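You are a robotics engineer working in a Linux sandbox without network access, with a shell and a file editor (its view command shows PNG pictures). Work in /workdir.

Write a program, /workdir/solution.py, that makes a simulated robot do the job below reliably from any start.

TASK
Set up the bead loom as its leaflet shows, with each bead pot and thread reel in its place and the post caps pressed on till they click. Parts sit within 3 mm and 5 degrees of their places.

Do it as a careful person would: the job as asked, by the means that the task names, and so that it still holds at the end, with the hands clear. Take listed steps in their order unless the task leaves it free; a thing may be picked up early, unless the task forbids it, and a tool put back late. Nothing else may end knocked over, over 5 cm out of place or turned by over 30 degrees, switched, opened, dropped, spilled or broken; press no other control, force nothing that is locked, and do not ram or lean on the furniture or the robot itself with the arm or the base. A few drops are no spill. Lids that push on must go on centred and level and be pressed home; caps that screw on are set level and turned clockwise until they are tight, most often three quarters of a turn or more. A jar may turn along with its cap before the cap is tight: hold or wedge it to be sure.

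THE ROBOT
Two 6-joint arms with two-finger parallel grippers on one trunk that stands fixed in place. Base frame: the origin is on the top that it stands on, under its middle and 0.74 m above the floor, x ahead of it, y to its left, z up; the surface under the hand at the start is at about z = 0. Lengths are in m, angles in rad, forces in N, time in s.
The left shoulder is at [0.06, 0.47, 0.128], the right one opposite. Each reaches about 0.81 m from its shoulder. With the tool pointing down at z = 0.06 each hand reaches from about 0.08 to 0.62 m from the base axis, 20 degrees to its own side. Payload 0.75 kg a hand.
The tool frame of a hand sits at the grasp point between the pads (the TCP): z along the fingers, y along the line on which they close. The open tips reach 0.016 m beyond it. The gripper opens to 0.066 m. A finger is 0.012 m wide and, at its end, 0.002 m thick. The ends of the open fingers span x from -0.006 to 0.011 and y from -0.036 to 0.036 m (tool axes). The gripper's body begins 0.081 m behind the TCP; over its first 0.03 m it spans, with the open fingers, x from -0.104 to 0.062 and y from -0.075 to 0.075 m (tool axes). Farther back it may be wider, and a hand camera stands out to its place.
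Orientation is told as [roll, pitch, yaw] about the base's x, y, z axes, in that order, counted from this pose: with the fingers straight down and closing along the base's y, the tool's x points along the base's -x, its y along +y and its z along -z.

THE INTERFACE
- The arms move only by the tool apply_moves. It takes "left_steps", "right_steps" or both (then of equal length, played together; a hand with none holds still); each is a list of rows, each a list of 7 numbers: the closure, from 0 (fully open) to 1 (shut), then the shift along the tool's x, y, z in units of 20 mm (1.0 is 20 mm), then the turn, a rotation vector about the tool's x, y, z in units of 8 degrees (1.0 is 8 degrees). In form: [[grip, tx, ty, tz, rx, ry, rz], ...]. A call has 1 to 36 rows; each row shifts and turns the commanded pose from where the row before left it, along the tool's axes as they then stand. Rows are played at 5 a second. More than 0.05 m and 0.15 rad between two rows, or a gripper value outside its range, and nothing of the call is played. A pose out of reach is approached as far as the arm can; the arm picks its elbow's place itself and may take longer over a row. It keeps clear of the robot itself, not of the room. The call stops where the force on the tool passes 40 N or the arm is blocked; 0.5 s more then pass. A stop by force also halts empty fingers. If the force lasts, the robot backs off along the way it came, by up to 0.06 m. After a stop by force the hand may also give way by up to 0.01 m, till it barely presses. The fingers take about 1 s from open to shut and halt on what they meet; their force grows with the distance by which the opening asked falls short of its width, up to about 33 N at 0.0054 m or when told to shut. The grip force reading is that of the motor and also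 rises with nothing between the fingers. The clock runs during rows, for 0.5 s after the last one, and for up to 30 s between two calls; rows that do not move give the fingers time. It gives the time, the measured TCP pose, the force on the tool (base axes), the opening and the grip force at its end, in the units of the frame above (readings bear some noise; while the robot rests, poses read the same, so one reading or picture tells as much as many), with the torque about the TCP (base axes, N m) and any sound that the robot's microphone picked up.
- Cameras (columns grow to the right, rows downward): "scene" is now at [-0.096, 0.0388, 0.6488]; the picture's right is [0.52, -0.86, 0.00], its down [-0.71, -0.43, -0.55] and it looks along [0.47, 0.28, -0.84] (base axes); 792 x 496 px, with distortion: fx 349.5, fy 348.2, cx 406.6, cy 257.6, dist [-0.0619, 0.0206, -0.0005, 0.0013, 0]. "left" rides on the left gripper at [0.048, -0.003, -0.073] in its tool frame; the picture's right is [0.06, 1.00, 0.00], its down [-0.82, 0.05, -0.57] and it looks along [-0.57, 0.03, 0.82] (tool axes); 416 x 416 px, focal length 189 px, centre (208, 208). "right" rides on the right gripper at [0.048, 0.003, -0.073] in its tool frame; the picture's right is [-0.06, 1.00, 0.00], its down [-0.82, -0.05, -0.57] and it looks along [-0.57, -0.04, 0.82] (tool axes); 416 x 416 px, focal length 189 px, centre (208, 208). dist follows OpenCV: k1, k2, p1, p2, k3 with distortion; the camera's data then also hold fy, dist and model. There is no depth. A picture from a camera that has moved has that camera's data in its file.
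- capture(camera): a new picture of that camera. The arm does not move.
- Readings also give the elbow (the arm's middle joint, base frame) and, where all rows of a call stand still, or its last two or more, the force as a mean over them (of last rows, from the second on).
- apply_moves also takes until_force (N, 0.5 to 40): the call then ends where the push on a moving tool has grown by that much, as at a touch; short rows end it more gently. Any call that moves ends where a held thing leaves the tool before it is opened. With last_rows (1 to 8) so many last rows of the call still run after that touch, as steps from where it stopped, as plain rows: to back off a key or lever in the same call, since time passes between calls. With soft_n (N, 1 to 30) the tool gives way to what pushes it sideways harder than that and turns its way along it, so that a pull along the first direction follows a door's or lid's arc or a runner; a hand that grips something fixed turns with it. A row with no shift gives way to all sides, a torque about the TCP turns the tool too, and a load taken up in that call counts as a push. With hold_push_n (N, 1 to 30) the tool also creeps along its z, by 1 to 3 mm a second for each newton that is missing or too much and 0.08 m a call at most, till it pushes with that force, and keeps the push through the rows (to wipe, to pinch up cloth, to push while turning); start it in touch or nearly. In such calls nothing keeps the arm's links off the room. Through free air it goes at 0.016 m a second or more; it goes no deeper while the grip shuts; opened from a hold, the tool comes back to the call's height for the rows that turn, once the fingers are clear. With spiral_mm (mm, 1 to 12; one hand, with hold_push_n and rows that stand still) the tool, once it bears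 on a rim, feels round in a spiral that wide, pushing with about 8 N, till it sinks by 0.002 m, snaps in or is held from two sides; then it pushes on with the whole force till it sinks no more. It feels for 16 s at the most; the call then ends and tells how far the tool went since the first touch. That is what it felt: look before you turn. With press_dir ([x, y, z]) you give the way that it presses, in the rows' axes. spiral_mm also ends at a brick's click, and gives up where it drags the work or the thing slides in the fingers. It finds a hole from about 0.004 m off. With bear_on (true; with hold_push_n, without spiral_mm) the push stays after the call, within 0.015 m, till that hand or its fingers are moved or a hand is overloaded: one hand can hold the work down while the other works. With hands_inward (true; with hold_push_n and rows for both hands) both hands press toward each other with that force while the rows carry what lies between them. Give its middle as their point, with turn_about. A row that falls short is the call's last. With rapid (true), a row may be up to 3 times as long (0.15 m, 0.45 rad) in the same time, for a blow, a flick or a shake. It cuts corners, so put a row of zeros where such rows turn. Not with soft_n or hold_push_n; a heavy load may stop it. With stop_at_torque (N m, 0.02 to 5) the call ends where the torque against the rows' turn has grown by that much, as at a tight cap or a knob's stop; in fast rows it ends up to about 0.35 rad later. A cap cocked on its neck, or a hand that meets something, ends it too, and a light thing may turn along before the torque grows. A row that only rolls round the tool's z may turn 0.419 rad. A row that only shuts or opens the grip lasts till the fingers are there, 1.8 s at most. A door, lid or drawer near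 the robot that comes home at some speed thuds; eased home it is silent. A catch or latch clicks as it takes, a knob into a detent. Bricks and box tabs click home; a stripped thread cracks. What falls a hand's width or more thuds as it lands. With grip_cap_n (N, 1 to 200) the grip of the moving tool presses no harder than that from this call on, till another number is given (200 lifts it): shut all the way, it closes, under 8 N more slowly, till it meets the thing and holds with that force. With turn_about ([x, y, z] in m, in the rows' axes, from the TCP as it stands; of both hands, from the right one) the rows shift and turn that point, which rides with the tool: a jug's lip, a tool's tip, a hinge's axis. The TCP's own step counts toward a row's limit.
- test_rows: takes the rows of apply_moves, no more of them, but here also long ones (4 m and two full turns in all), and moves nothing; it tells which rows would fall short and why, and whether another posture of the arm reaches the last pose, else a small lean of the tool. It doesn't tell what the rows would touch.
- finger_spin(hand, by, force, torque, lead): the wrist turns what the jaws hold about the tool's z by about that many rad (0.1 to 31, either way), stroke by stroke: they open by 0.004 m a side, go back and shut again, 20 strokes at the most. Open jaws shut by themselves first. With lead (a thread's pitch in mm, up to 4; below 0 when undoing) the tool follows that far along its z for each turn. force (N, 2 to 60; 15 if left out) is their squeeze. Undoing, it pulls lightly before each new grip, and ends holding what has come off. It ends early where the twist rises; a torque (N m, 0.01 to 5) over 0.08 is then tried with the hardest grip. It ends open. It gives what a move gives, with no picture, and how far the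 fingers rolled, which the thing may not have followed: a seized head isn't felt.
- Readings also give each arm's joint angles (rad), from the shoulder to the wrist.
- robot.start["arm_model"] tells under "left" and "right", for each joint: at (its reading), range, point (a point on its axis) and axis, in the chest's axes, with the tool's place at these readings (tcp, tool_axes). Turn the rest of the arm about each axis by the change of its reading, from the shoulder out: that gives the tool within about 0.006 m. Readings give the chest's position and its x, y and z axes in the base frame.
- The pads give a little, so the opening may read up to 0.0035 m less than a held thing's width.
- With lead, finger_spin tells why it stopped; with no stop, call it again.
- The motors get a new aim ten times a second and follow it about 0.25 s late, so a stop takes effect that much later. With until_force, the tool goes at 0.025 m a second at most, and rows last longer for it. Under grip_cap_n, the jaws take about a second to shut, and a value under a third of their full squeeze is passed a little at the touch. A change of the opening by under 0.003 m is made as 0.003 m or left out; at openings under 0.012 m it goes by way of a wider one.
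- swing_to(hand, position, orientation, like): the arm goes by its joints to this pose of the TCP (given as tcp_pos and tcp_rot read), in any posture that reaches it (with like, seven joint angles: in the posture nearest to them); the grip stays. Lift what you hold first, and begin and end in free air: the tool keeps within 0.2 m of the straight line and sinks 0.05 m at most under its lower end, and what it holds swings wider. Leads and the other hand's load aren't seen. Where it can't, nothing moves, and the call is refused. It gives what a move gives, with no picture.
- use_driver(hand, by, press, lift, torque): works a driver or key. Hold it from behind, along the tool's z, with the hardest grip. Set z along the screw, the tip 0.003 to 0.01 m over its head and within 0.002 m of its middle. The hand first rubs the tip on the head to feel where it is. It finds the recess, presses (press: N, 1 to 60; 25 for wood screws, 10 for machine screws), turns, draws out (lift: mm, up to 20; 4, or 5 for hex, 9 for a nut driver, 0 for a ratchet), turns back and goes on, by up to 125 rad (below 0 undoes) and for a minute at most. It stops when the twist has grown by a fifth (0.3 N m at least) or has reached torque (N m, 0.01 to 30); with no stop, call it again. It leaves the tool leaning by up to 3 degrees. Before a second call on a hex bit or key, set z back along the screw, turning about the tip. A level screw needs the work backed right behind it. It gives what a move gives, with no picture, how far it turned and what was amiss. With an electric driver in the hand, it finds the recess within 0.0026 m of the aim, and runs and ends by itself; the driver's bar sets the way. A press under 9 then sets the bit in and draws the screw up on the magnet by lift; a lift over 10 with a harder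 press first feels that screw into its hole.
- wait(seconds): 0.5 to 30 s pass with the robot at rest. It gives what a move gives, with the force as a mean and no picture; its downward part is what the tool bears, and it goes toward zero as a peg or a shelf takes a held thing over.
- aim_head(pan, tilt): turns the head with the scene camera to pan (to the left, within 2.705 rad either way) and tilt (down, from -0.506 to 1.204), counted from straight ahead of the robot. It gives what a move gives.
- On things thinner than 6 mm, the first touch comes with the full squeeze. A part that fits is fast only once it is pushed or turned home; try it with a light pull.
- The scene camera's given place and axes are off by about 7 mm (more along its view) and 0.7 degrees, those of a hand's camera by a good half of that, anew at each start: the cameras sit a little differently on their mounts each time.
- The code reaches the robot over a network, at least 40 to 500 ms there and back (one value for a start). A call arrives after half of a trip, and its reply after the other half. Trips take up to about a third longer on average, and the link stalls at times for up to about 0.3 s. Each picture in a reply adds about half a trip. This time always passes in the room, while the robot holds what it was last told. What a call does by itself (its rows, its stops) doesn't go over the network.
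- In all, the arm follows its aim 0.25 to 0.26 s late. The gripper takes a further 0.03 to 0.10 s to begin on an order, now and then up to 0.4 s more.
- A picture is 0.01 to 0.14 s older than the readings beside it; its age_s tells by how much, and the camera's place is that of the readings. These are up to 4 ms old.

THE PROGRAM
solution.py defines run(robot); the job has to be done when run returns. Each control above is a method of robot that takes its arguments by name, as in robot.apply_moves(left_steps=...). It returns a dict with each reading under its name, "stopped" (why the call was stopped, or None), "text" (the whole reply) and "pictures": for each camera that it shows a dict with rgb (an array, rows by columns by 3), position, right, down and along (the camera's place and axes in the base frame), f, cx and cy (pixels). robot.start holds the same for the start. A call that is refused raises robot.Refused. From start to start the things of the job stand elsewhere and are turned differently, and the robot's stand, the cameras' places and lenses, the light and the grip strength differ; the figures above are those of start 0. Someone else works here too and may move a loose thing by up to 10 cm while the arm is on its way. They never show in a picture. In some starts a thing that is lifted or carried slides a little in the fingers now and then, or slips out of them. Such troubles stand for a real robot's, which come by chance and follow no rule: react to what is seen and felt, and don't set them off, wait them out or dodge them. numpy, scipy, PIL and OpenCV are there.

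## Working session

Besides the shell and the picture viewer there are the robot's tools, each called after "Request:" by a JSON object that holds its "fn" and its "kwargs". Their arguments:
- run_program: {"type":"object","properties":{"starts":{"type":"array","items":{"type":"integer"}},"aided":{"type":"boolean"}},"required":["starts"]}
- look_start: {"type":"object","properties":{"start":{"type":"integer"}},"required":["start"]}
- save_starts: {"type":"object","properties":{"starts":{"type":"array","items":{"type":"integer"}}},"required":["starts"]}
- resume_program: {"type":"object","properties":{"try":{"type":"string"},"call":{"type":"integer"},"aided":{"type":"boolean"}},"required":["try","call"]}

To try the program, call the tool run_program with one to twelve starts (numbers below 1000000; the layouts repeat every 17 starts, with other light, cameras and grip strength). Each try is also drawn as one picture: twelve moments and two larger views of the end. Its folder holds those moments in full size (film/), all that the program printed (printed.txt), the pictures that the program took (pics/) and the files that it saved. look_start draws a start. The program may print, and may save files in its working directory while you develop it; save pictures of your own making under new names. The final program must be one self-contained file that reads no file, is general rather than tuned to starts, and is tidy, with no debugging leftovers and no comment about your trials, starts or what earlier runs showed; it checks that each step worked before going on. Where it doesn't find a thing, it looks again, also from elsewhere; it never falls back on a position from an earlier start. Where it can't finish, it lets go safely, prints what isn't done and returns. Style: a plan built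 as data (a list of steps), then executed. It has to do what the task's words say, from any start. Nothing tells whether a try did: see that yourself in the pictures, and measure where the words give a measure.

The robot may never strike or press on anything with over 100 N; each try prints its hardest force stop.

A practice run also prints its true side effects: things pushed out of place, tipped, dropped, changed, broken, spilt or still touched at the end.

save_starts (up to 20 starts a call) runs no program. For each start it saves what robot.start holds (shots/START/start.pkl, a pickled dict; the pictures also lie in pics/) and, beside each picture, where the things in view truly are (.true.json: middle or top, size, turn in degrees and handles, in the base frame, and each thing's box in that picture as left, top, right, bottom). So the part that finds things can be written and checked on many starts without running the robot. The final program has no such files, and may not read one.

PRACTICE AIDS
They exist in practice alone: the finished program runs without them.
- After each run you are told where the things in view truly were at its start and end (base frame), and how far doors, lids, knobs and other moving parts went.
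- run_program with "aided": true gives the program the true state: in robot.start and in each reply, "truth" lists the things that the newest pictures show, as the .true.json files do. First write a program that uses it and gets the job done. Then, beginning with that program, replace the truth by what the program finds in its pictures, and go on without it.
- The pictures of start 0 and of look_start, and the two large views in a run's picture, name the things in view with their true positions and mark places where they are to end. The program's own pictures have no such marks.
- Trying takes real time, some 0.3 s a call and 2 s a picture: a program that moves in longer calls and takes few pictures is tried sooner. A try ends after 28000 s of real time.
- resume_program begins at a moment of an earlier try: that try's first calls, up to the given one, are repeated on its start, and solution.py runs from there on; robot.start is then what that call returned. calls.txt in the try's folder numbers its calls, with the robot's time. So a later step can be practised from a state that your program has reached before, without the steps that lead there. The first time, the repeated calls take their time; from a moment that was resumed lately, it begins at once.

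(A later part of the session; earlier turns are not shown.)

```bash
cd /workdir; cat src/g_bench.py; cat src/b_shapes.py
```

```text
# ---------------------------------------------------------------- the table as a whole

HEAD_VIEWS = [(0.25, 1.1), (-0.3, 1.15), (0.7, 1.1)]       # pan and tilt
LEAST_SUPPORT = 0.43        # the share of the loom's outline that a view has to bear out
CELLS = np.mgrid[0:0.6:0.02, -0.4:0.62:0.02, 0.025:0.03].reshape(3, -1).T       # places where a lost part may be


@dataclass(eq=False)
class Step:
    """Puts a part in its place; lengths are in mm."""
    part: str
    place: tuple            # its middle, from the middle of the board's top
    depth: float            # how far it goes in
    drop: float = 4         # from how far above its place it slides home by itself
    clicks: bool = False

    @property
    def kind(self):
        return KINDS[self.part]

    def __str__(self):
        return f"{self.part} at {self.place[0]}, {self.place[1]} mm"


def overlap(body, other, gap=0.0):
    """Whether two things' footprints come closer than the gap."""
    if length(body.at[:2] - other.at[:2]) > length(body.kind.half) + length(other.kind.half) + gap:
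        return False
    corners = (np.vstack([carry(thing.pose, solid.corners) for solid in thing.solids]) for thing in (body, other))
    outlines = [cv2.convexHull(np.float32(points[:, :2] / MM))[:, 0] for points in corners]
    sides = np.vstack([np.roll(outline, 1, 0) - outline for outline in outlines])
    mine, theirs = (outline @ unit(sides[:, ::-1] * [1, -1]).T for outline in outlines)
    return np.maximum(mine.min(0) - theirs.max(0), theirs.min(0) - mine.max(0)).max() * MM < gap


class Bench:
    """What is known of the loom, the parts on it, the loose parts and the other things on the table."""

    def __init__(self, robot, plan):
        self.robot, self.plan, self.calibration = robot, plan, Calibration()
        self.arms = [Arm(robot, side, self.calibration) for side in SIDES]
        self.done, self.loose, self.leaflets, self.doubted = [], [], [], []
        self.head, self.loom_found, self.load, self.clutter = None, False, None, Clutter()
        self.suspects = []                      # done steps whose parts may have left their places
        self.upset = {}                         # for each kind that may have fallen, about where
        self.tumbled = set()                    # the kinds of which one has been found fallen
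        self.chances = np.ones(len(CELLS))      # how well each cell may still hide a part

    def goal(self, step):
        return self.calibration.loom_pose() @ frame(None, (step.place + BOARD_TOP * UP) * MM)

    def assembly(self, ahead=()):
        """The loom with the parts that are on it, and those of the steps `ahead`."""
        steps = dict.fromkeys([*self.done, *ahead])
        return [Body(LOOM, self.calibration.loom_pose())] + [Body(step.kind, self.goal(step)) for step in steps]

    def things(self, *without, ahead=()):
        loom = self.assembly(ahead) if self.loom_found else []
        return loom + self.leaflets + [part for part in self.loose if part not in without]

    def obstacles(self, *without, ahead=()):
        blocks = [block for thing in self.things(*without, ahead=ahead) for block in Block.around(thing)]
        return Obstacles(fixed_blocks(self.arms) + self.clutter.blocks + blocks)

    def is_free(self, body, without=None, gap=-0.004):
        return not any(overlap(body, thing, gap) for thing in self.things(without))

    def can_lie(self, body):
        """Whether the body would rest on the table or on something, without reaching into anything."""
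        obstacles = Obstacles([block for thing in self.things() for block in Block.around(thing)])
        borne = body.at[2] - body.rise < 0.01 or obstacles.gaps(body.filling(1)).min() < 0.007
        return borne and obstacles.gaps(body.filling(0.6)).min() > -0.002

    def has_room_for_loom(self):
        """Whether the loom, where it is taken to be, is clear of everything but the loose parts."""
        loom = self.assembly()[0]
        board = carry(loom.pose, np.mgrid[-1:1:21j, -1:1:9j, 0:1].reshape(3, -1).T * LOOM.half)
        leaflets = [block for leaflet in self.leaflets for block in Block.around(leaflet)]
        blocks = fixed_blocks(self.arms) + self.clutter.blocks + leaflets
        return Obstacles(blocks).gaps(board).min() > -0.005

    def learn_loom(self, view, camera, others=()):
        """Fits the loom and the parts on it to a view, and gives the fit's support, or 0 if the loom is not there.

        `camera` tells the view's pose under the calibration."""
        calibration, before = self.calibration, self.calibration.belief
        fits = [(LEAST_SUPPORT, before)]
        for slack in (0, 0.003, 0.008):
            calibration.belief = before
            calibration.loosen("loom", [slack, slack, 5 * slack])
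            support = calibration.learn(view, self.assembly(), [*self.loose, *others],
                                        lambda: (camera(), calibration.loom_pose()))
            fits.append((support - 8 * slack, calibration.belief))
            if support > 0.66:
                break
        self.last_support = [round(fit[0], 2) for fit in fits[1:]]  #D
        support, calibration.belief = max(fits, key=lambda fit: fit[0])
        view.pose = camera()
        return support * (support > LEAST_SUPPORT)

    def learn_arm(self, arm, looks):
        """Takes an arm's first looks at the loom in, in the order that fits best, since an early misfit would stick."""
        calibration, before, outcomes = self.calibration, self.calibration.belief, []
        for first in range(len(looks)):
            calibration.belief, support = before, 0
            for view, tool in looks[first:] + looks[:first]:
                support += self.learn_loom(view, lambda: tool() @ arm.mount)
                calibration.fade((arm.side, "flex"), 0.5)
            outcomes.append((support, calibration.belief))
        log("calibrated", arm.side, [round(float(outcome[0]), 2) for outcome in outcomes]); self.outcomes = outcomes  #D
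        support, calibration.belief = max(outcomes, key=lambda outcome: outcome[0])
        if not support:
            raise Setback(f"the {arm.side} hand does not see the loom")

    # ------------------------------------------------------------ from the head

    def head_view(self, aim):
        if aim != self.head:
            self.robot.aim_head(pan=aim[0], tilt=aim[1])
            self.head = aim
        view = View(self.robot.capture(camera="scene")["pictures"]["scene"])

        def camera():
            return view.told_pose @ nudged(np.eye(4), self.calibration["scene"])
        view.pose = camera()
        mask_robot(view, self.arms)
        self.loom_found = self.loom_found and self.learn_loom(view, camera) > 0
        if not self.loom_found:
            loom = Finder(view).find_loom()
            if loom.support > 0.4:
                self.calibration.fade("loom", 0)
                self.calibration["loom"][:] = *loom.at[:2], yaw_of(loom.pose)
                self.loom_found = self.learn_loom(view, camera) > 0
        return view

    def trust_in(self, sighting):
        doubts = sum(doubt.kind is sighting.kind and length(doubt.at - sighting.at) < 0.015 for doubt in self.doubted)
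        return sighting.merit * 0.8 ** doubts

    def missing(self):
        """The kinds of the parts whose places are not known, one entry for each part."""
        wanted = [step.kind for step in self.plan if step not in self.done]
        for part in self.loose + [self.load] * bool(self.load):
            wanted.remove(part.kind)
        return wanted

    def admit(self, part):
        if part.kind in self.missing() and (part.askew or self.is_free(part)):
            self.loose.append(part)

    def gather(self, finder, earlier=()):
        """Takes the likeliest sightings for the missing parts; one that may have fallen needs a closer look."""
        wanted = self.missing()
        sightings = [sighting for kind in dict.fromkeys(wanted)
                     for sighting in finder.find(kind, 2 * wanted.count(kind) + 3)]
        for sighting in sorted(sightings, key=self.trust_in, reverse=True):
            stood = any(part.kind is sighting.kind and not part.askew and length(part.at - sighting.at) < 0.02
                        for part in earlier)
            if self.trust_in(sighting) > 0.4 and (stood or sighting.kind not in self.upset):
                self.admit(sighting)

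    def in_sight(self, view):
        """Which of the cells a view shows."""
        offsets = CELLS - view.pose[:3, 3]
        shown = view.shows(view.project(CELLS), 20) & (offsets @ view.pose[:3, 2] > 0.05)
        reach = cast_rays(view, unit(offsets[shown]), self.things())[0]
        shown[shown] = reach > np.linalg.norm(offsets[shown], axis=1) - 0.01
        return shown

    def gaps_in_assembly(self, view):
        """The done steps whose parts a view should show and does not."""
        assembly = self.assembly()
        poses = [body.pose for body in assembly]
        fit = refine(view, assembly, self.loose, lambda values: (view.pose, poses), [0.0], [1.0], (2,))
        return list(itertools.compress(self.done, ((fit.support < 0.35) & (fit.seen > 15))[1:]))

    def survey(self):
        """Finds the loom, the leaflets and the loose parts afresh, turning the head while any are missing."""
        earlier, first = self.loose, None
        self.loose, self.chances = [part for part in earlier if part.askew], np.ones(len(CELLS))
        for aim in HEAD_VIEWS:
            view = self.head_view(aim)
            if self.loom_found:
                finder = Finder(view, self.assembly() + [part for part in self.loose if part.askew])
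                if not first:
                    first, self.suspects = finder, self.gaps_in_assembly(view)
                if not self.done and finder is first:
                    self.arms[0].wall_seen = find_wall(finder) or self.arms[0].wall_seen
                    log("wall %.3f" % self.arms[0].wall)  #D
                for leaflet in [] if self.leaflets else finder.find_leaflets():
                    self.leaflets += [leaflet] * self.is_free(leaflet)
                self.gather(finder, earlier)
                columns = view.project(CELLS[:, None] - np.outer([0.005, 0.012, 0.02], UP))
                bare = finder.likeness("table", columns).min(1) > 0.5
                self.chances[bare & self.in_sight(view)] *= 0.3
                log_survey(self, view, self.missing())  #D
                if not self.missing():
                    break
        for part in earlier:
            if part not in self.doubted + self.loose:
                self.admit(part)
        if not self.loom_found:
            raise Setback("the loom is not in sight")
        self.clutter = Clutter.seen_by(first, self.things(), self.arms[0].wall)

    # ------------------------------------------------------------ from a hand

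    def finder_for(self, arm, *without):
        """Looks from the hand, and brings the loom's pose up to date if enough of it is in the view."""
        (view, tool), loom = arm.look(), self.assembly()[0]
        in_view = Outline(view, [loom], self.things()[1:]).strength.sum() > 120
        if in_view and not self.learn_loom(view, lambda: tool() @ arm.mount):
            log_view("loom", view, self.assembly(), self.loose, "not seen while spotting")  #D
            if length(loom.at - view.pose[:3, 3]) < 0.36:
                raise Setback("the loom is not where it was")
        return Finder(view, [thing for thing in self.things(*without) if thing.kind is not LEAFLET])

    def doubt(self, part):
        """Notes that a loose part is not where it was taken to be."""
        self.doubted.append(part)
        if part.askew:
            self.loose.remove(part)
            self.upset[part.kind] = part.at

    def spot(self, arm, part, shift):
        """Looks from the hand for a loose part that should be within about `shift` of where it was last seen."""
        kind, finder, stands = part.kind, self.finder_for(arm, part), abs(part.pose[2, 2]) > 0.9
        swing = 0 if kind.round and stands else min(1.5 * shift / length(kind.half), 0.8)
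        angles = (0, np.pi / 2) if stands and kind.shape in ("post", "cap") else (0,)
        guesses = [spun(part.pose, angle) for angle in angles]
        found = [finder.settle(finder.confirm(kind, pose, shift, swing)) for pose in guesses]
        if max(sighting.merit for sighting in found) < 0.5 and not part.askew:
            nearby = finder.find(kind, 4, near=part.at, within=0.13)
            found += [finder.settle(other) for other in nearby if self.is_free(other, part)]
        best = max(found, key=lambda sighting: (sighting.passable, overlap(sighting, part), sighting.merit))
        if kind in self.tumbled and kind.shape not in ("reel", "roller") and kind.name != "white pot":
            upended = finder.settle(Sighting(kind, best.pose @ frame(RESTS[3])))
            best = upended if upended.evidence > 1.05 * best.evidence + 4 else best
        log_view("spot", finder.view, [best], finder.known, "merit %.2f support %.2f moved %s" % (best.merit, best.support, mm(difference(best.pose, part.pose))))  #D
        if not best.passable:
            self.doubt(part)
            raise Setback(f"the {kind.name} is not where it was")
        part.pose = best.pose

    def fallen(self, finder, kind, lead=None):
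        """The likeliest sighting, any way up, of a part that may have fallen; None where there is none."""
        def is_new(sighting):
            rays = unit(sighting.filling(0.7) - finder.view.pose[:3, 3])
            return (cast_rays(finder.view, rays, self.loose + self.leaflets)[3] >= 0).mean() < 0.35
        found = [sighting for sighting in finder.find_fallen(kind, lead)
                 if sighting.passable and self.trust_in(sighting) > 0.3 and self.can_lie(sighting) and is_new(sighting)]
        best = max(found, key=lambda sighting: sighting.evidence, default=None)
        if best: log_view("fallen", finder.view, [best], finder.known, "merit %.2f support %.2f evidence %.0f tilt %.0f at %s" % (best.merit, best.support, best.evidence, np.degrees(lean_of(best.pose)), mm(best.at)))  #D
        return best if best and best.evidence > 7 else None

    def fit_load(self, view, tool):
        """Finds how the load sits in the fingers, which it may have slid in."""
        load, camera, pivot, others = self.load, view.pose, frame(None, GRIP_POINT), self.things()

        def fit_from(start, spread):
            def in_hand(values):
                return pivot @ nudged(np.eye(4), start + values) @ inverse(pivot) @ load.pose
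            fit = locate(view, [load.body(tool)], others, lambda values: (camera, [tool @ in_hand(values)]),
                         spread, 0.15)
            slide = length((start + fit.values) * [100, 0, 100, 0, 8, 0])
            return fit.support[0] - 0.06 * np.sqrt(slide), in_hand(fit.values)
        fits = [fit_from(np.zeros(6), [0.001, 0.0004, 0.0012, 0.006, 0.012, 0.006])]
        down, twists = unit(tool[2, :3] * [-1, 0, -1]), np.arange(-3, 4) * 0.12 if load.askew or load.jolted else [0]
        drops = np.arange(-14 if load.askew else -4, 17, 5) * MM
        for drop, twist in itertools.product(drops, twists) if fits[0][0] < 0.8 else ():
            fits.append(fit_from(np.r_[drop * down, 0, twist, 0], [0.002, 0.0004, 0.002, 0.01, 0.04, 0.01]))
        score, best = max(fits, key=lambda fit: fit[0])
        log("held first %.2f best %.2f change %s" % (fits[0][0], score, mm(difference(best, load.pose))))  #D
        if score > 0.3:
            load.pose = best

    def shows_in_place(self, view, step):
        """Whether a view shows the step's part in its place, rather than off it or not fully in."""
        camera, goal, others = view.pose, self.goal(step), self.things()
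        part = others.pop(1 + self.done.index(step))

        def fit_from(start):
            fit = locate(view, [part], others, lambda values: (camera, [nudged(goal, start + values)]),
                         [0.002] * 3 + [0.04] * 3, 0.15)
            return fit.support[0] * (fit.seen[0] > 30) - 0.12 * (start[2] > 0), start + fit.values
        heights = np.array([0, 0.5, 1]) * max(step.depth, 12) * MM
        support, off = max((fit_from(np.r_[0, 0, height, 0, 0, 0]) for height in heights), key=lambda fit: fit[0])
        log_view("check", view, [Body(step.kind, nudged(goal, off))], others, "%s support %.2f off %s" % (step, support, mm(off)))  #D
        return support > 0.5 and length(off[:3]) < 0.0025 and length(off[3:]) < np.radians(4)

    def reopen(self, step):
        """Counts the step's part as loose again, lying somehow on its place."""
        self.done.remove(step)
        self.loose.append(Body(step.kind, shifted(self.goal(step), 0.004 * UP), guessed=True))


# ---------------------------------------------------------------- the kit

# Each paint's brightness, redness and yellowness against the table's (log units), and how far the last two vary.
PAINTS = {
    "table": (0.0, 0.0, 0.0, 0.04, 0.05), "pine": (0.35, -0.07, -0.01, 0.03, 0.04),
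    "pin": (0.0, -0.09, -0.02, 0.05, 0.06), "cherry": (-0.54, 0.31, 0.10, 0.08, 0.08),
    "mahogany": (-0.42, 0.27, 0.17, 0.07, 0.08), "walnut": (-0.66, 0.04, -0.09, 0.07, 0.08),
    "barrel": (-0.2, 0.24, 0.12, 0.06, 0.07), "steel": (0.1, -0.14, -0.19, 0.06, 0.06),
    "spring": (-0.2, -0.1, -0.18, 0.08, 0.07), "lid": (0.38, -0.14, -0.2, 0.07, 0.07),
    "white": (0.33, -0.13, -0.18, 0.06, 0.07), "paper": (0.35, -0.14, -0.17, 0.06, 0.07),
    "red": (-0.3, 0.55, -0.24, 0.25, 0.11), "blue": (-0.3, -0.42, -0.7, 0.18, 0.25),
    "yellow": (-0.2, 0.05, 0.8, 0.08, 0.25), "black": (-1.1, -0.13, -0.22, 0.06, 0.07),
    "finger": (-1.15, -0.12, -0.18, 0.06, 0.07),
}
GLARE = {"red": [(0.2, 0.2, -0.18, 0.1, 0.08)], "blue": [(0.15, -0.26, -0.42, 0.08, 0.08)],
         "white": [(0.45, -0.05, -0.08, 0.04, 0.04)], "lid": [(0.45, -0.05, -0.08, 0.05, 0.05)],
         "mahogany": [(-0.25, 0.18, 0.06, 0.04, 0.05)], "cherry": [(-0.25, 0.22, 0.0, 0.05, 0.05)]}
BOTH = (-1, 1)
ALONG_Y = frame(turn([-np.pi / 2, 0, 0]))
BOARD_TOP = 9.5
WIDEST_PART = 62        # mm that the fingers can take
RESTS = [turn(np.pi / 2 * np.array(way)) for way in ((0, 0, 0), (0, -1, 0), (1, 0, 0), (0, 2, 0))]   # z, x, y, -z up


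@dataclass(eq=False)
class Kind:
    """A kind of thing. Its origin is its middle, its z is up when it stands as in the leaflet; sizes are in mm."""
    name: str
    size: tuple
    solids: list
    round: bool = False
    period: float = np.pi       # the turn about z after which it looks the same

    @property
    def shape(self):
        return self.name.split()[-1]

    @property
    def half(self):
        return np.array(self.size) * MM / 2

    @property
    def rests(self):
        """The rolls from upright in which it can lie on a level surface and look different."""
        return [RESTS[number] for number in {"roller": [0], "reel": [0, 1], "pot": [0, 1, 3]}.get(self.shape, range(4))]

    def turns_from(self, up):
        """The quarter turns in the hand that it takes to stand it upright from where its axis `up` points upward."""
        if up[2] > 0.5 or self.shape == "roller":
            return 0
        return 1 if up[2] > -0.5 and np.abs(np.cross(up, UP)) @ self.size < WIDEST_PART else 2

    def standing(self, x, y, yaw=0.0, rest=np.eye(3), level=0.0):
        """Its pose on a level surface, rolled by `rest` from upright."""
        return frame(turn([0, 0, yaw]) @ rest, (x, y, level + np.abs(rest[2]) @ self.half))


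def post():
    slot, socket = Prism(oblong(9.2, 21.5), 6, 32), Prism(oblong(12, 12), -32, -19)
    return Kind("post", (25.6, 21.5, 64), [Prism(oblong(25.6, 21.5), -32, 32, "cherry", hollows=[slot, socket])])


def comb():
    solids = [Prism(oblong(21.5, 96), -30, 22, "mahogany"),
              Prism(disc(6.4, 0, -27, 10), -40.5, 40.5, "spring", ALONG_Y)]
    for side in BOTH:
        end = oblong(9.4, 5.6, 0, side * 43.3)
        solids += [Prism(end, 22, 29.5, "mahogany"), Prism(end, 29.5, 30, "steel")]
    return Kind("comb", (21.5, 96, 60), solids)


def roller():
    solids = [Prism(disc(20, sides=20), -33.2, 33.2, "barrel", ALONG_Y)]
    for side in BOTH:
        solids.append(Prism(disc(6.8, sides=12), *sorted((side * 33.2, side * 60.2)), "steel", ALONG_Y))
        solids.append(Prism(disc(23.6, sides=12), *sorted((side * 60.2, side * 75)), "walnut", ALONG_Y))
    return Kind("roller", (23, 150, 23), solids)


def pot(paint):
    solids = [Prism(disc(34.5), -12.5, 7, paint), Prism(disc(36), 7, 14, "lid"), Prism(disc(29), 14, 14.1, paint),
              Prism(disc(34.5), -14, -12.5, "lid")]
    return Kind(paint + " pot", (36, 36, 28), solids, True)


def reel(paint):
    core = Prism(disc(18.4, sides=20), -19, 19, "lid", hollows=[Prism(disc(6.9, sides=12), -19, 19)])
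    return Kind(paint + " reel", (29, 29, 38), [Prism(disc(29), -15, 15, paint), core], True)


def cap():
    socket = Prism(oblong(26.4, 22.4), -7.9, 0)
    return Kind("cap", (33.5, 29.5, 16), [Prism(oblong(33.5, 29.5), -7.9, 7.9, "walnut", hollows=[socket])])


def loom():
    """The loom's base: x runs along the board, and the rings are on its -y side."""
    top = BOARD_TOP
    solids = [Prism(oblong(333.7, 134), -top, top, "pine")]
    for a, b in itertools.product(BOTH, BOTH):
        solids.append(Prism(oblong(11, 11, a * 145, b * 46), top, top + 12.2, "cherry"))
        solids.append(Prism(disc(7.3, a * 102, b * 30, 14), top, top + 11.7, "cherry"))
    solids += [Prism(disc(5.3, a * 35, 36, 12), top, top + 26.7, "pin") for a in BOTH]
    for x in (-56, 0, 56):
        hollow = Prism(disc(37.7, x, -26), top, top + 6)
        solids.append(Prism(disc(44.7, x, -26), top, top + 6, "walnut", hollows=[hollow]))
    return Kind("loom", (334, 134, 2 * top), solids, period=2 * np.pi)


def leaflet():
    """A leaflet on its stand, leaning back along x."""
    wedge = Prism(oblong(174, 440), -126, 126, "paper", top_outline=oblong(2, 440, 86))
    return Kind("leaflet", (174, 440, 252), [wedge], period=2 * np.pi)


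def fingers(opening):
    """The two fingers' front halves in the tool frame."""
    def section(side, x0, x1, y0, y1):
        return oblong(x1 - x0, y1 - y0, (x0 + x1) / 2, side * (y0 + y1 + opening / MM) / 2)
    return [Prism(section(side, -22.4, 19, 5.7, 27.3), -41, 15.7, "finger",
                  top_outline=section(side, -2.05, 7.75, 0.1, 1.8)) for side in BOTH]


KINDS = {kind.name: kind for kind in (post(), comb(), roller(), cap(), pot("red"), pot("white"), pot("blue"),
                                      reel("black"), reel("yellow"))}
LOOM, LEAFLET, PEG = loom(), leaflet(), Kind("peg", (11, 11, 12.2), [])
```

```bash
cd /workdir; cat src/i_job.py | head -330
```

```text
# ---------------------------------------------------------------- the job

# The leaflet's steps, in its order.
CORNERS = [(a * 145, b * 46) for a in BOTH for b in BOTH]
PLAN = [
    Step("red pot", (-56, -26, 14), 6),
    Step("white pot", (0, -26, 14), 6),
    Step("blue pot", (56, -26, 14), 6),
    Step("black reel", (-35, 36, 19), 26.7, drop=17),
    Step("yellow reel", (35, 36, 19), 26.7, drop=17),
    *[Step("comb", (side * 102, 0, 30), 11.7) for side in BOTH],
    *[Step("post", (x, y, 32), 12.2) for x, y in CORNERS],
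    *[Step("roller", (side * 145, 0, 41.7), 25.7) for side in BOTH],
    *[Step("cap", (x, y, 64), 8, clicks=True) for x, y in CORNERS],
]
MOST_ACTIONS, MOST_SETBACKS = 30, 6       # for one step
LOOKS_A_HUNT = 8


class Fitting:
    """Brings a held part into its place. Heights count from where it is home."""
    TILT = np.radians(20)

    def __init__(self, bench, hold, step):
        self.bench, self.arm, self.load, self.step = bench, hold.arm, bench.load, step
        self.like, self.depth = inverse(bench.goal(step)) @ hold.part, step.depth * MM

    def tool(self, height, way=UP, out=0.0, tilt=0.0):
        """The tool's pose with the part shifted by `out` along the way, and tilted to hang lower on that side."""
        foot = upright(0, 0, -self.step.kind.half[2])
        aside = frame(None, out * way + height * UP) @ foot @ frame(turn(tilt * np.cross(UP, way))) @ inverse(foot)
        return self.bench.goal(self.step) @ aside @ self.like @ self.load.tool()

    @property
    def height(self):
        return self.load.body(self.arm.pose).at[2] - self.bench.goal(self.step)[2, 3]

    def error(self): return mm(difference(self.load.body(self.arm.pose).pose, self.bench.goal(self.step) @ self.like)) + " " + truth_near(self.bench.goal(self.step))  #D

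    def lower(self, look):
        """Lowers the part straight in, and feels for the way where it stalls."""
        arm, tool, depth = self.arm, self.tool, self.depth
        arm.follow((tool(depth + 0.035), 0.015))
        arm.creep(tool(depth + 0.019), tool(depth + 0.009))
        look()
        arm.creep(tool(depth + 0.005), tool(depth + 0.0015))
        log("at entry", self.error())  #D
        self.bench.calibration.loosen("loom", [0.0007, 0.0007, 0.004])
        for height in (depth - 0.006, -0.002):
            arm.follow((nudged(tool(height), arm.bias), 0.0025), may_stop=True)
            log("entered", self.error(), arm.force)  #D
            if self.height > max(height, 0) + 0.003 or not arm.aim_known:
                arm.press(8, -UP, spiral_mm=3)
                log("spiral", self.error(), arm.force, [v for k, v in arm.reply.items() if "went" in k])  #D
                self.bench.calibration.loosen("loom", [0.002, 0.002, 0.01])
                if 0.002 < self.height < depth - 0.003:
                    arm.touch(-(self.height + 0.008) * UP, 6)
                break

    def corners(self):
        """The ways to the corners that the part can be hooked on by; best in line with the arm, and with it bent."""
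        arm, obstacles, costs = self.arm, self.bench.obstacles(), {}
        for corner in itertools.product(BOTH, BOTH, [0]):
            way = unit(np.array(corner))
            tools = [self.tool(self.depth + height, way, out, self.TILT)
                     for height, out in ((0.037, 0.02), (0.007, 0.02), (0.002, 0))]
            if min(map(arm.margin, tools)) > 0:
                waist, _, bend = arm.chain.angles(tools[2])[:3]
                across = about_z(waist)[:, 1] @ self.bench.goal(self.step)[:3, :3] @ way
                crowding = max(obstacles.crowding(tool, self.load.width) for tool in tools)
                costs[corner] = 2 * abs(across) + 4 * max(1.3 - bend, 0) + crowding
        return [unit(np.array(corner)) for corner in sorted(costs, key=costs.get) if costs[corner] < TOUCH_COST]

    def hook_on(self, way, look):
        """For a lid with sharp edges: tilts it, draws its low corner up to the post, and rolls it level round that."""
        arm, tilt, draw = self.arm, self.TILT, -0.005

        def ramp(out, above=0.0):
            return self.tool(self.depth + 0.002 + 0.25 * max(out, 0) + above, way, out, tilt)
        arm.follow((ramp(0.02, 0.03), 0.015), (ramp(0.02, 0.02), 0.005))
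        arm.creep(ramp(0.02, 0.008))
        look()
        arm.creep(*map(ramp, (0.02, 0.014, 0.009, 0.005)))
        log("at corner", way.round(1), self.error())  #D
        self.bench.calibration.loosen("loom", [0.001, 0.001, 0.006])
        legs = [(ramp(draw), 0.002)]
        legs += [(self.tool(self.depth + 0.002 - 0.007 * share, way, draw, tilt * (1 - share)), 0.01)
                 for share in np.arange(1, 9) / 8]
        legs += [(self.tool(0, way, draw / 2), 0.002), (self.tool(-0.002), 0.002)]
        arm.follow(*((nudged(pose, arm.bias), pace) for pose, pace in legs), may_stop=True)
        log("hooked", self.error(), arm.force)  #D
        if 0.002 < self.height < self.depth - 0.001:
            arm.press(8, -UP)
            log("pushed", self.error(), arm.force)  #D


class Job:
    def __init__(self, robot, plan):
        self.plan, self.bench = plan, Bench(robot, plan)
        self.planner, self.troubles = Planner(self.bench), (Setback, robot.Refused, ValueError, cv2.error)
        self.active, self.ready, self.amiss = None, False, None
        self.clicked, self.put_off, self.scouted, self.setbacks = [], [], [], {}
        self.lost = set()       # the kinds that have been hunted for in vain
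        self.random = np.random.default_rng(0)

    # ------------------------------------------------------------ getting about

    def travel(self, arm, goal):
        if self.active not in (None, arm):
            if self.bench.load:
                raise Setback(f"the {self.active.side} hand still holds the {self.bench.load.kind.name}")
            self.park(self.active)
        self.active = arm
        if not self.bench.load:
            arm.set_opening(WIDEST)
        arm.anchor()
        arm.follow(*((pose, 0.045) for pose in clear_path(arm, goal, self.bench.obstacles(), self.bench.load)))

    def park(self, arm):
        berth = frame(TOOL_DOWN, (0.27, arm.chain.shoulder[1], 0.27))
        if arm.chain.angles(arm.reading)[2] < 0.3:      # rows can't bend an elbow that is stretched out
            arm.swing(berth)
        self.travel(arm, berth)
        self.active = arm if self.bench.load else None

    def withdraw(self):
        """Takes the working hand up and out of the way from wherever it has got to."""
        bench, arm = self.bench, self.active
        if arm:
            if bench.load:
                arm.grip(0)
                if arm.width < bench.load.width / 2:
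                    bench.upset[bench.load.kind], bench.load = arm.pose[:3, 3], None
            if not bench.load and arm.closure == 1:
                arm.grip(arm.width + 0.012)
            pose = arm.pose
            clear = shifted(pose, lift_of(bench.load.body(pose))) if bench.load else backed(pose)
            arm.follow((clear, 0.015), may_stop=True)
            self.park(arm)

    # ------------------------------------------------------------ looking

    def survey(self):
        self.withdraw()
        self.bench.survey()

    def look_at_loom(self, arm):
        """Brings the loom's pose and the load's up to date. Gives the view, if the loom is in it."""
        bench, (view, tool) = self.bench, arm.look()
        seen = bench.learn_loom(view, lambda: tool() @ arm.mount, [bench.load.body(tool())] if bench.load else [])
        if bench.load:
            bench.fit_load(view, tool())
        log_view("loom", view, ([bench.load.body(tool())] if bench.load else []) + bench.assembly(), [], "seen %s %s" % (seen, bench.last_support))  #D
        return view if seen else None

    def check_loom(self, arm):
        if not self.look_at_loom(arm):
            raise Setback("the loom is not where it was")

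    def views_of(self, spot, heights, most):
        """Pairs of an arm and a pose that looks at the spot, those of the nearer arm first."""
        obstacles = self.bench.obstacles()
        arms = sorted(self.bench.arms, key=lambda arm: length(arm.chain.shoulder - spot) - 0.15 * (arm is self.active))
        return [(arm, pose) for arm in arms for pose in viewpoints(arm, [spot], heights, obstacles, most)][:most]

    def calibrate(self, arm):
        spots, looks = carry(self.bench.calibration.loom_pose(), [(x, 0, 0) for x in (-0.11, 0, 0.11)]), []
        for pose in viewpoints(arm, spots, (0.15, 0.2), self.bench.obstacles(), 3):
            self.travel(arm, pose)
            looks.append(arm.look())
        if looks:
            self.bench.learn_arm(arm, looks)

    def lookouts(self):
        """Pairs of an arm and a pose, each of which shows the most of where a lost part may still be."""
        bench, obstacles, options = self.bench, self.bench.obstacles(), []
        spots = np.mgrid[0.05:0.5:0.1, -0.3:0.55:0.1, 0:1].reshape(3, -1).T + self.random.uniform(0, 0.1, 3) * [1, 1, 0]
        for arm in bench.arms:
            view = arm.look()[0]
            for pose in (pose for spot in spots for pose in viewpoints(arm, [spot], [0.18], obstacles, 2)):
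                view.pose = pose @ arm.mount
                near = np.linalg.norm(CELLS - view.pose[:3, 3], axis=1) < 0.36
                options.append((arm, pose, bench.in_sight(view) & near))
        leads = sum(np.exp(-np.linalg.norm((CELLS - place)[:, :2], axis=1) / 0.07) for place in bench.upset.values())
        chances = bench.chances * (0.05 + leads)
        while options:
            arm, pose, shown = max(options, key=lambda view: chances @ view[2] * (1 + 0.3 * (view[0] is self.active)))
            chances[shown] *= 0.2
            yield arm, pose

    def examine(self, lead):
        """Looks at what may be a fallen part from close by, where a hand can, and notes how it lies."""
        bench, part = self.bench, lead
        for arm, pose in self.views_of(lead.at, [0.13, 0.15], 1) or self.views_of(lead.at, [0.18], 1):
            self.travel(arm, pose)
            part = bench.fallen(bench.finder_for(arm), lead.kind, lead)
        if part and part.evidence > 16:
            bench.loose.append(part)
            bench.tumbled.add(part.kind)
            apart = bench.clutter.distances(part.at) > length(part.kind.half) + 0.02
            bench.clutter = Clutter(bench.clutter.columns[apart])
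        else:
            bench.doubted.append(lead)

    def hunt(self):
        """Looks through the hands' cameras for the parts that the head has not found."""
        bench = self.bench
        for arm, pose in itertools.islice(self.lookouts(), LOOKS_A_HUNT) if bench.missing() else ():
            self.travel(arm, pose)
            finder = bench.finder_for(arm)
            bench.gather(finder)
            log_survey(bench, finder.view, bench.missing())  #D
            for lead in filter(None, [bench.fallen(finder, kind) for kind in bench.upset if kind in bench.missing()]):
                self.examine(lead)
            if not bench.missing():
                break
        middle = bench.calibration.loom_pose()[:3, 3]
        bench.upset = {kind: bench.upset.get(kind, middle) for kind in bench.missing() if self.ready}
        self.lost = set(bench.upset)

    def scout(self, part):
        """Looks from several sides at the tall unknown things round a part, to learn how much room there truly is."""
        bench = self.bench
        self.scouted.append(part)
        tall = bench.clutter.columns[(bench.clutter.distances(part.at) < 0.13) & (bench.clutter.columns[:, 2] > 0.06)]
        for arm, pose in self.views_of(tall.mean(0) * [1, 1, 0.3], [0.18], 4) if len(tall) else ():
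            self.travel(arm, pose)
            finder = bench.finder_for(arm)
            bench.clutter = bench.clutter.pared_by(finder)
            log_survey(bench, finder.view, [])  #D

    def prepare(self):
        """Finds everything, and learns where the hands truly are from how they see the loom."""
        for arm in self.bench.arms:
            self.park(arm)
        self.survey()
        self.bench.arms[0].wall_seen -= 0.025      # what the head's camera may be off by until it is calibrated
        for arm in self.bench.arms:
            self.calibrate(arm)
        self.survey()
        self.hunt()
        self.ready = True

    def unconfirmed(self, steps):
        """Those of the steps whose parts are not seen in their places from any of several viewpoints."""
        bench, seen = self.bench, False
        for arm, pose in self.views_of(np.mean([bench.goal(step)[:3, 3] for step in steps], 0), [0.16], 3):
            self.travel(arm, pose)
            view = self.look_at_loom(arm)
            if view:
                steps, seen = [step for step in steps if not bench.shows_in_place(view, step)], True
            if not steps:
                break
        if not seen:
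            raise Setback("the loom is not where it was")
        return steps

    def looks_right(self, step):
        view = self.look_at_loom(self.active)
        return bool(view) and self.bench.shows_in_place(view, step) or not self.unconfirmed([step])

    # ------------------------------------------------------------ taking hold and letting go

    def hover(self, hold, obstacles):
        """Comes down to just above what is to be held, with the fingers as wide as there is room for."""
        arm, level = hold.arm, hold.tool[2, 3] + hold.grip.depth + 0.02
        if arm.target[2, 3] > level + 0.015:
            arm.set_opening(obstacles.widest_opening(hold.tool, hold.grip.span(hold.roll)))
            arm.follow((backed(hold.tool, level + 0.025), 0.025))
            arm.follow((backed(hold.tool, level), 0.008))

    def close_on(self, hold, obstacles):
        """Lowers the fingers round the thing and shuts them. Gives the grip that they have got."""
        arm, grip, tool = hold.arm, hold.grip, hold.tool
        self.hover(hold, obstacles)
        heights = [grip.depth + 0.007, *(height for height in (0.016, 0.006, 0) if height < grip.depth)]
        arm.creep(*(backed(tool, tool[2, 3] + height) for height in heights))
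        slip = carry(inverse(arm.pose), hold.part[:3, 3]) - carry(inverse(tool), hold.part[:3, 3])
        arm.grip(0)
        log("gripped width %.1f off %s" % (arm.width / MM, mm(difference(arm.pose, tool))))  #D
        twins = [other for other in Grip.all_for(grip.kind, hold.part)
                 if other.lean == grip.lean and (other.place == grip.place).all()]
        grip = min([grip, *twins], key=lambda grip: abs(grip.width - 0.0005 - arm.width))
        if not -min(0.0045, grip.width / 2) < arm.width - grip.width < 0.003:
            raise Setback(f"the fingers have not closed on the {grip.kind.name} as they should")
        return Load(**vars(grip), pose=shifted(inverse(grip.tool()), slip * [1, 0, 1]))

    def check_load(self, arm):
        if arm.width < self.bench.load.width / 2:
            raise Setback(f"the {self.bench.load.kind.name} has slipped out of the fingers")

    def let_go(self, arm):
        arm.grip(self.bench.obstacles().widest_opening(arm.pose, arm.width))
        self.bench.load, pose = None, arm.pose
        arm.follow((backed(pose, pose[2, 3] + 0.05), 0.015), (backed(pose), 0.03), may_stop=True)

    def draw_out(self, arm, height):
        """Lifts the load off the loom. If it is wedged, so that the loom comes up too, both are put down again."""
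        start, self.bench.load.jolted = arm.pose, True
        arm.follow((shifted(start, height * UP), 0.01))
        free = self.look_at_loom(arm) is not None
        if not free:
            arm.follow((start, 0.004), may_stop=True)
            arm.press(5, -UP, rows=10)
        return free

    # ------------------------------------------------------------ actions

    def pick(self, part, hold):
        """Takes the part up, unless it turns out to lie so differently that the move has to be planned anew."""
        bench, arm = self.bench, hold.arm
        self.travel(arm, backed(hold.tool))
        for shift in () if part.guessed else (0.014, 0.005):
            bench.spot(arm, part, shift)
            planned, obstacles = hold, bench.obstacles(part)
            poses = [pose for pose in like_poses(part.kind, part.pose)
                     if length(difference(pose, planned.part)[3:]) < 0.35]
            hold = best_hold(arm, planned.grip, poses, obstacles, [planned.roll])
            if hold.cost > planned.cost + 3 or length(hold.part[:3, 3] - planned.part[:3, 3]) > 0.025:
                return arm.follow((backed(arm.target), 0.03))
            self.hover(hold, obstacles)
        try:
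            bench.load = self.close_on(hold, bench.obstacles(part))
        except Setback:
            if part.guessed:
                bench.doubt(part)
            raise
        bench.load.askew = part.askew or not hold.grip.is_square
```

```bash
cd /workdir; cat src/i_job.py | tail -n +331
```

```text
        bench.loose.remove(part)
        if hold.cost > TOUCH_COST:
            bench.suspects = [step for step in bench.done if length(bench.goal(step)[:3, 3] - part.at) < 0.13]
        start = shifted(hold.tool, self.planner.way_out(part, hold))
        if length(start[:3, 3] - hold.tool[:3, 3]): log("way out", mm(start[:3, 3] - hold.tool[:3, 3]))  #D
        arm.follow((shifted(start, 0.005 * UP), 0.008), (shifted(start, lift_of(part)), 0.02))
        self.check_load(arm)

    def stand_on_table(self, move):
        bench, hold, arm, load = self.bench, move.put, move.put.arm, self.bench.load
        self.travel(arm, shifted(hold.tool, lift_of(Body(load.kind, hold.part))))
        self.check_load(arm)
        view, tool = arm.look()
        bench.fit_load(view, tool())
        log_view("held", view, [load.body(tool())], [], "")  #D
        low = shifted(hold.tool, max(-headroom(hold.tool, load.width) - 0.002, 0) * UP)
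        if arm.margin(low) < -0.02:
            return
        arm.follow((shifted(low, 0.035 * UP), 0.015))
        arm.creep(shifted(low, 0.02 * UP), shifted(low, 0.01 * UP))
        arm.follow((nudged(shifted(low, 0.001 * UP), arm.bias), 0.003))
        arm.touch(-0.008 * UP, 5)
        log("stood", mm(difference(arm.pose, low)))  #D
        spot = load.body(arm.pose).at
        if move.stop is None:
            bench.upset[load.kind] = spot
        else:
            bench.loose.append(Body(load.kind, shifted(move.stop, (spot - move.stop[:3, 3]) * [1, 1, 0])))
        self.let_go(arm)

    def listen(self, arm, step):
        """Counts a click that the arm has set off since it last listened as the step's."""
        if step.clicks and any("snap" in sound or "click" in sound for sound in arm.sounds):
            self.clicked.append(step)
        arm.sounds.clear()
        return step in self.clicked

    def insert(self, hold, step):
        bench, arm, fitting = self.bench, hold.arm, Fitting(self.bench, hold, step)

        def look():
            self.check_load(arm)
            self.check_loom(arm)
        self.travel(arm, fitting.tool(lift_of(Body(step.kind, hold.part))[2]))
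        for attempt in range(4):
            look()
            if arm.margin(fitting.tool(0)) < -0.02:
                return
            arm.anchor()
            arm.sounds.clear()
            ways = fitting.corners() if step.clicks else []
            if ways:
                fitting.hook_on(ways[attempt % len(ways)], look)
            else:
                fitting.lower(look)
            is_in = self.listen(arm, step) or fitting.height < step.drop * MM
            if is_in or not self.draw_out(arm, fitting.depth + 0.04 - fitting.height):
                break
        else:
            raise Setback(f"the {step.part} does not go in")
        self.let_go(arm)
        bench.done.append(step)
        log("let go", truth_near(bench.goal(step)))  #D
        if not self.listen(arm, step) and not step.clicks and not self.looks_right(step):
            bench.reopen(step)

    def press_home(self, step, hold):
        """Presses on the part's top with the shut fingertips till it clicks."""
        bench, arm = self.bench, hold.arm
        like = inverse(bench.goal(step)) @ hold.tool

        def tool(height):
            return shifted(bench.goal(step) @ like, height * UP)
        self.travel(arm, tool(0.055))
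        self.check_loom(arm)
        arm.set_opening(0)
        arm.follow((tool(0.04), 0.008))
        arm.creep(tool(0.024), tool(0.014))
        arm.sounds.clear()
        for newtons in (16, 23, 30):
            arm.press(newtons, -UP, rows=8)
            log("pressed", newtons, mm(difference(arm.pose, tool(0))), arm.force, arm.sounds, truth_near(bench.goal(step)))  #D
            if self.listen(arm, step):
                break
        stands_proud = arm.pose[2, 3] > tool(0.0035)[2, 3]
        arm.follow((shifted(arm.pose, 0.02 * UP), 0.01))
        arm.set_opening(WIDEST)
        arm.follow((tool(0.06), 0.015))
        if not self.listen(arm, step):
            if stands_proud or not self.looks_right(step):
                bench.reopen(step)
            raise Setback(f"the {step.part} has not clicked")

    def drag_loom(self, drag):
        bench, hold, arm = self.bench, drag.pick, drag.pick.arm
        loom, corner = bench.calibration["loom"].copy(), inverse(bench.calibration.loom_pose()) @ hold.part
        self.travel(arm, backed(hold.tool))
        self.check_loom(arm)
        hold.part = bench.calibration.loom_pose() @ corner
        self.close_on(hold, bench.obstacles())
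        arm.follow(*((drag.tool_after(loom, share), 0.004) for share in np.linspace(0.2, 1, 5)))
        bench.calibration["loom"][:] = drag.loom_after(loom, 1)
        bench.calibration.loosen("loom", [0.006, 0.006, 0.05])
        log("dragged", mm(difference(arm.pose, drag.tool_after(loom, 1))), arm.force)  #D
        self.let_go(arm)
        self.survey()

    # ------------------------------------------------------------ steps

    def is_done(self, step):
        return step in (self.clicked if step.clicks else self.bench.done)

    def choose(self, step):
        """The next action that the step needs, with the hold that it uses."""
        bench = self.bench
        if bench.load:
            move = self.planner.next_move(step, self.active)
            log_move(step, move, bench.load)  #D
            return move.put, lambda: self.stand_on_table(move) if move.onward else self.insert(move.put, step)
        if step in bench.done:
            hold = self.planner.poke(step)
            return hold, lambda: self.press_home(step, hold)
        if bench.upset.keys() - (self.lost - {step.kind}) or not any(part.kind is step.kind for part in bench.loose):
            self.hunt()
        parts = [part for part in bench.loose if part.kind is step.kind]
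        if not parts:
            raise Setback(f"no {step.part} is in sight")
        move = self.planner.first_move(step, parts)
        log_move(step, move)  #D
        if isinstance(move, Drag):
            return move.pick, lambda: self.drag_loom(move)
        if move.pick.cost > TOUCH_COST and move.part not in self.scouted:
            return Hold(0), lambda: self.scout(move.part)
        return move.pick if move.put.arm else move.put, lambda: self.pick(move.part, move.pick)

    def advance(self, step):
        checkpoint(self, step)  #D
        if self.bench.suspects and not self.bench.load:
            return self.inspect(self.bench.suspects)
        hold, action = self.choose(step)
        if not np.isfinite(hold.cost):
            raise Setback(f"no way was found to bring the {step.part} to its place")
        try:
            action()
        except Setback:
            self.planner.failed.append(hold)
            raise

    def persist(self, name, action, is_done):
        """Repeats the action till its aim is reached, with a fresh look round after each setback."""
        setbacks, stale = 0, False
        for _ in range(MOST_ACTIONS):
            if is_done() or setbacks == MOST_SETBACKS:
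                break
            try:
                if stale:
                    self.survey()
                stale = False
                action()
            except self.troubles as setback:
                self.setbacks[name] = setback
                log("SETBACK", setback); isinstance(setback, Setback) or log_crash()  #D
                setbacks, stale = setbacks + 1, True
        return is_done()

    def can_begin(self, step):
        """The parts at one end of the loom rest on each other, so each waits for the earlier ones there."""
        earlier = self.plan[:self.plan.index(step)]
        return all(self.is_done(other) for other in earlier if other.place[0] == step.place[0])

    def next_step(self):
        open_steps = (step for step in self.plan if not self.is_done(step) and step not in self.put_off)
        return next(filter(self.can_begin, open_steps), None)

    def inspect(self, steps):
        """Looks the steps' parts over; what is off its place and bears nothing else becomes a step to do again."""
        bench = self.bench
        bare = [step for step in steps
                if not any(cap.place[:2] == step.place[:2] and cap is not step for cap in self.clicked)]
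        groups = [[step for step in bare if round(step.place[0] / 150) == third] for third in (-1, 0, 1)]
        self.amiss = [step for group in groups if group for step in self.unconfirmed(group)]
        bench.suspects = []
        for step in self.amiss:
            bears = any(other.place[0] == step.place[0] and other.place[2] > step.place[2] for other in bench.done)
            if not bears and step not in self.clicked:
                bench.reopen(step)

    def empty_hands(self):
        self.withdraw()
        if self.bench.load:
            self.bench.load.askew = True
            self.advance(self.planner.step_for(self.bench.load.kind))
            self.withdraw()

    def stand_down(self):
        """Ends with both hands empty and clear."""
        self.persist("letting go", self.empty_hands, lambda: not self.active)

    def see_through(self, step):
        """Works at the step for as long as it is the next one; if that leads nowhere, it is put off."""
        if step and not self.persist(step, lambda: self.advance(step), lambda: self.next_step() is not step):
            self.put_off.append(step)
            self.stand_down()

    def work(self):
        """Works through the plan, and a second time through whatever is then still open."""
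        for _ in range(2):
            self.put_off = []
            for _ in range(2 * len(self.plan)):
                self.see_through(self.next_step())
            self.amiss = None
            self.persist("checking", lambda: self.inspect(self.bench.done), lambda: self.amiss is not None)
            if all(map(self.is_done, self.plan)):
                break

    def execute(self):
        """Does the job, and gives the steps that aren't done."""
        for arm in self.bench.arms:
            arm.learn_mount(arm.robot.start["pictures"][arm.side])
        if self.persist("looking round", self.prepare, lambda: self.ready):
            self.work()
        self.stand_down()
        return [step for step in self.plan if not self.is_done(step) or step in (self.amiss or ())]

    def reason(self, step):
        """Why a step isn't done."""
        return self.setbacks.get(step if self.ready else "looking round", "it is not in its place")


def run(robot):
    robot = Logged(robot)  #D
    job = Job(robot, PLAN)
    watch(job)  #D
    undone = job.execute()
    for step in undone:
        print(f"Not done: {step} ({job.reason(step)})")
    if not undone:
        print("The loom is set up.")
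    log_end()  #D
```

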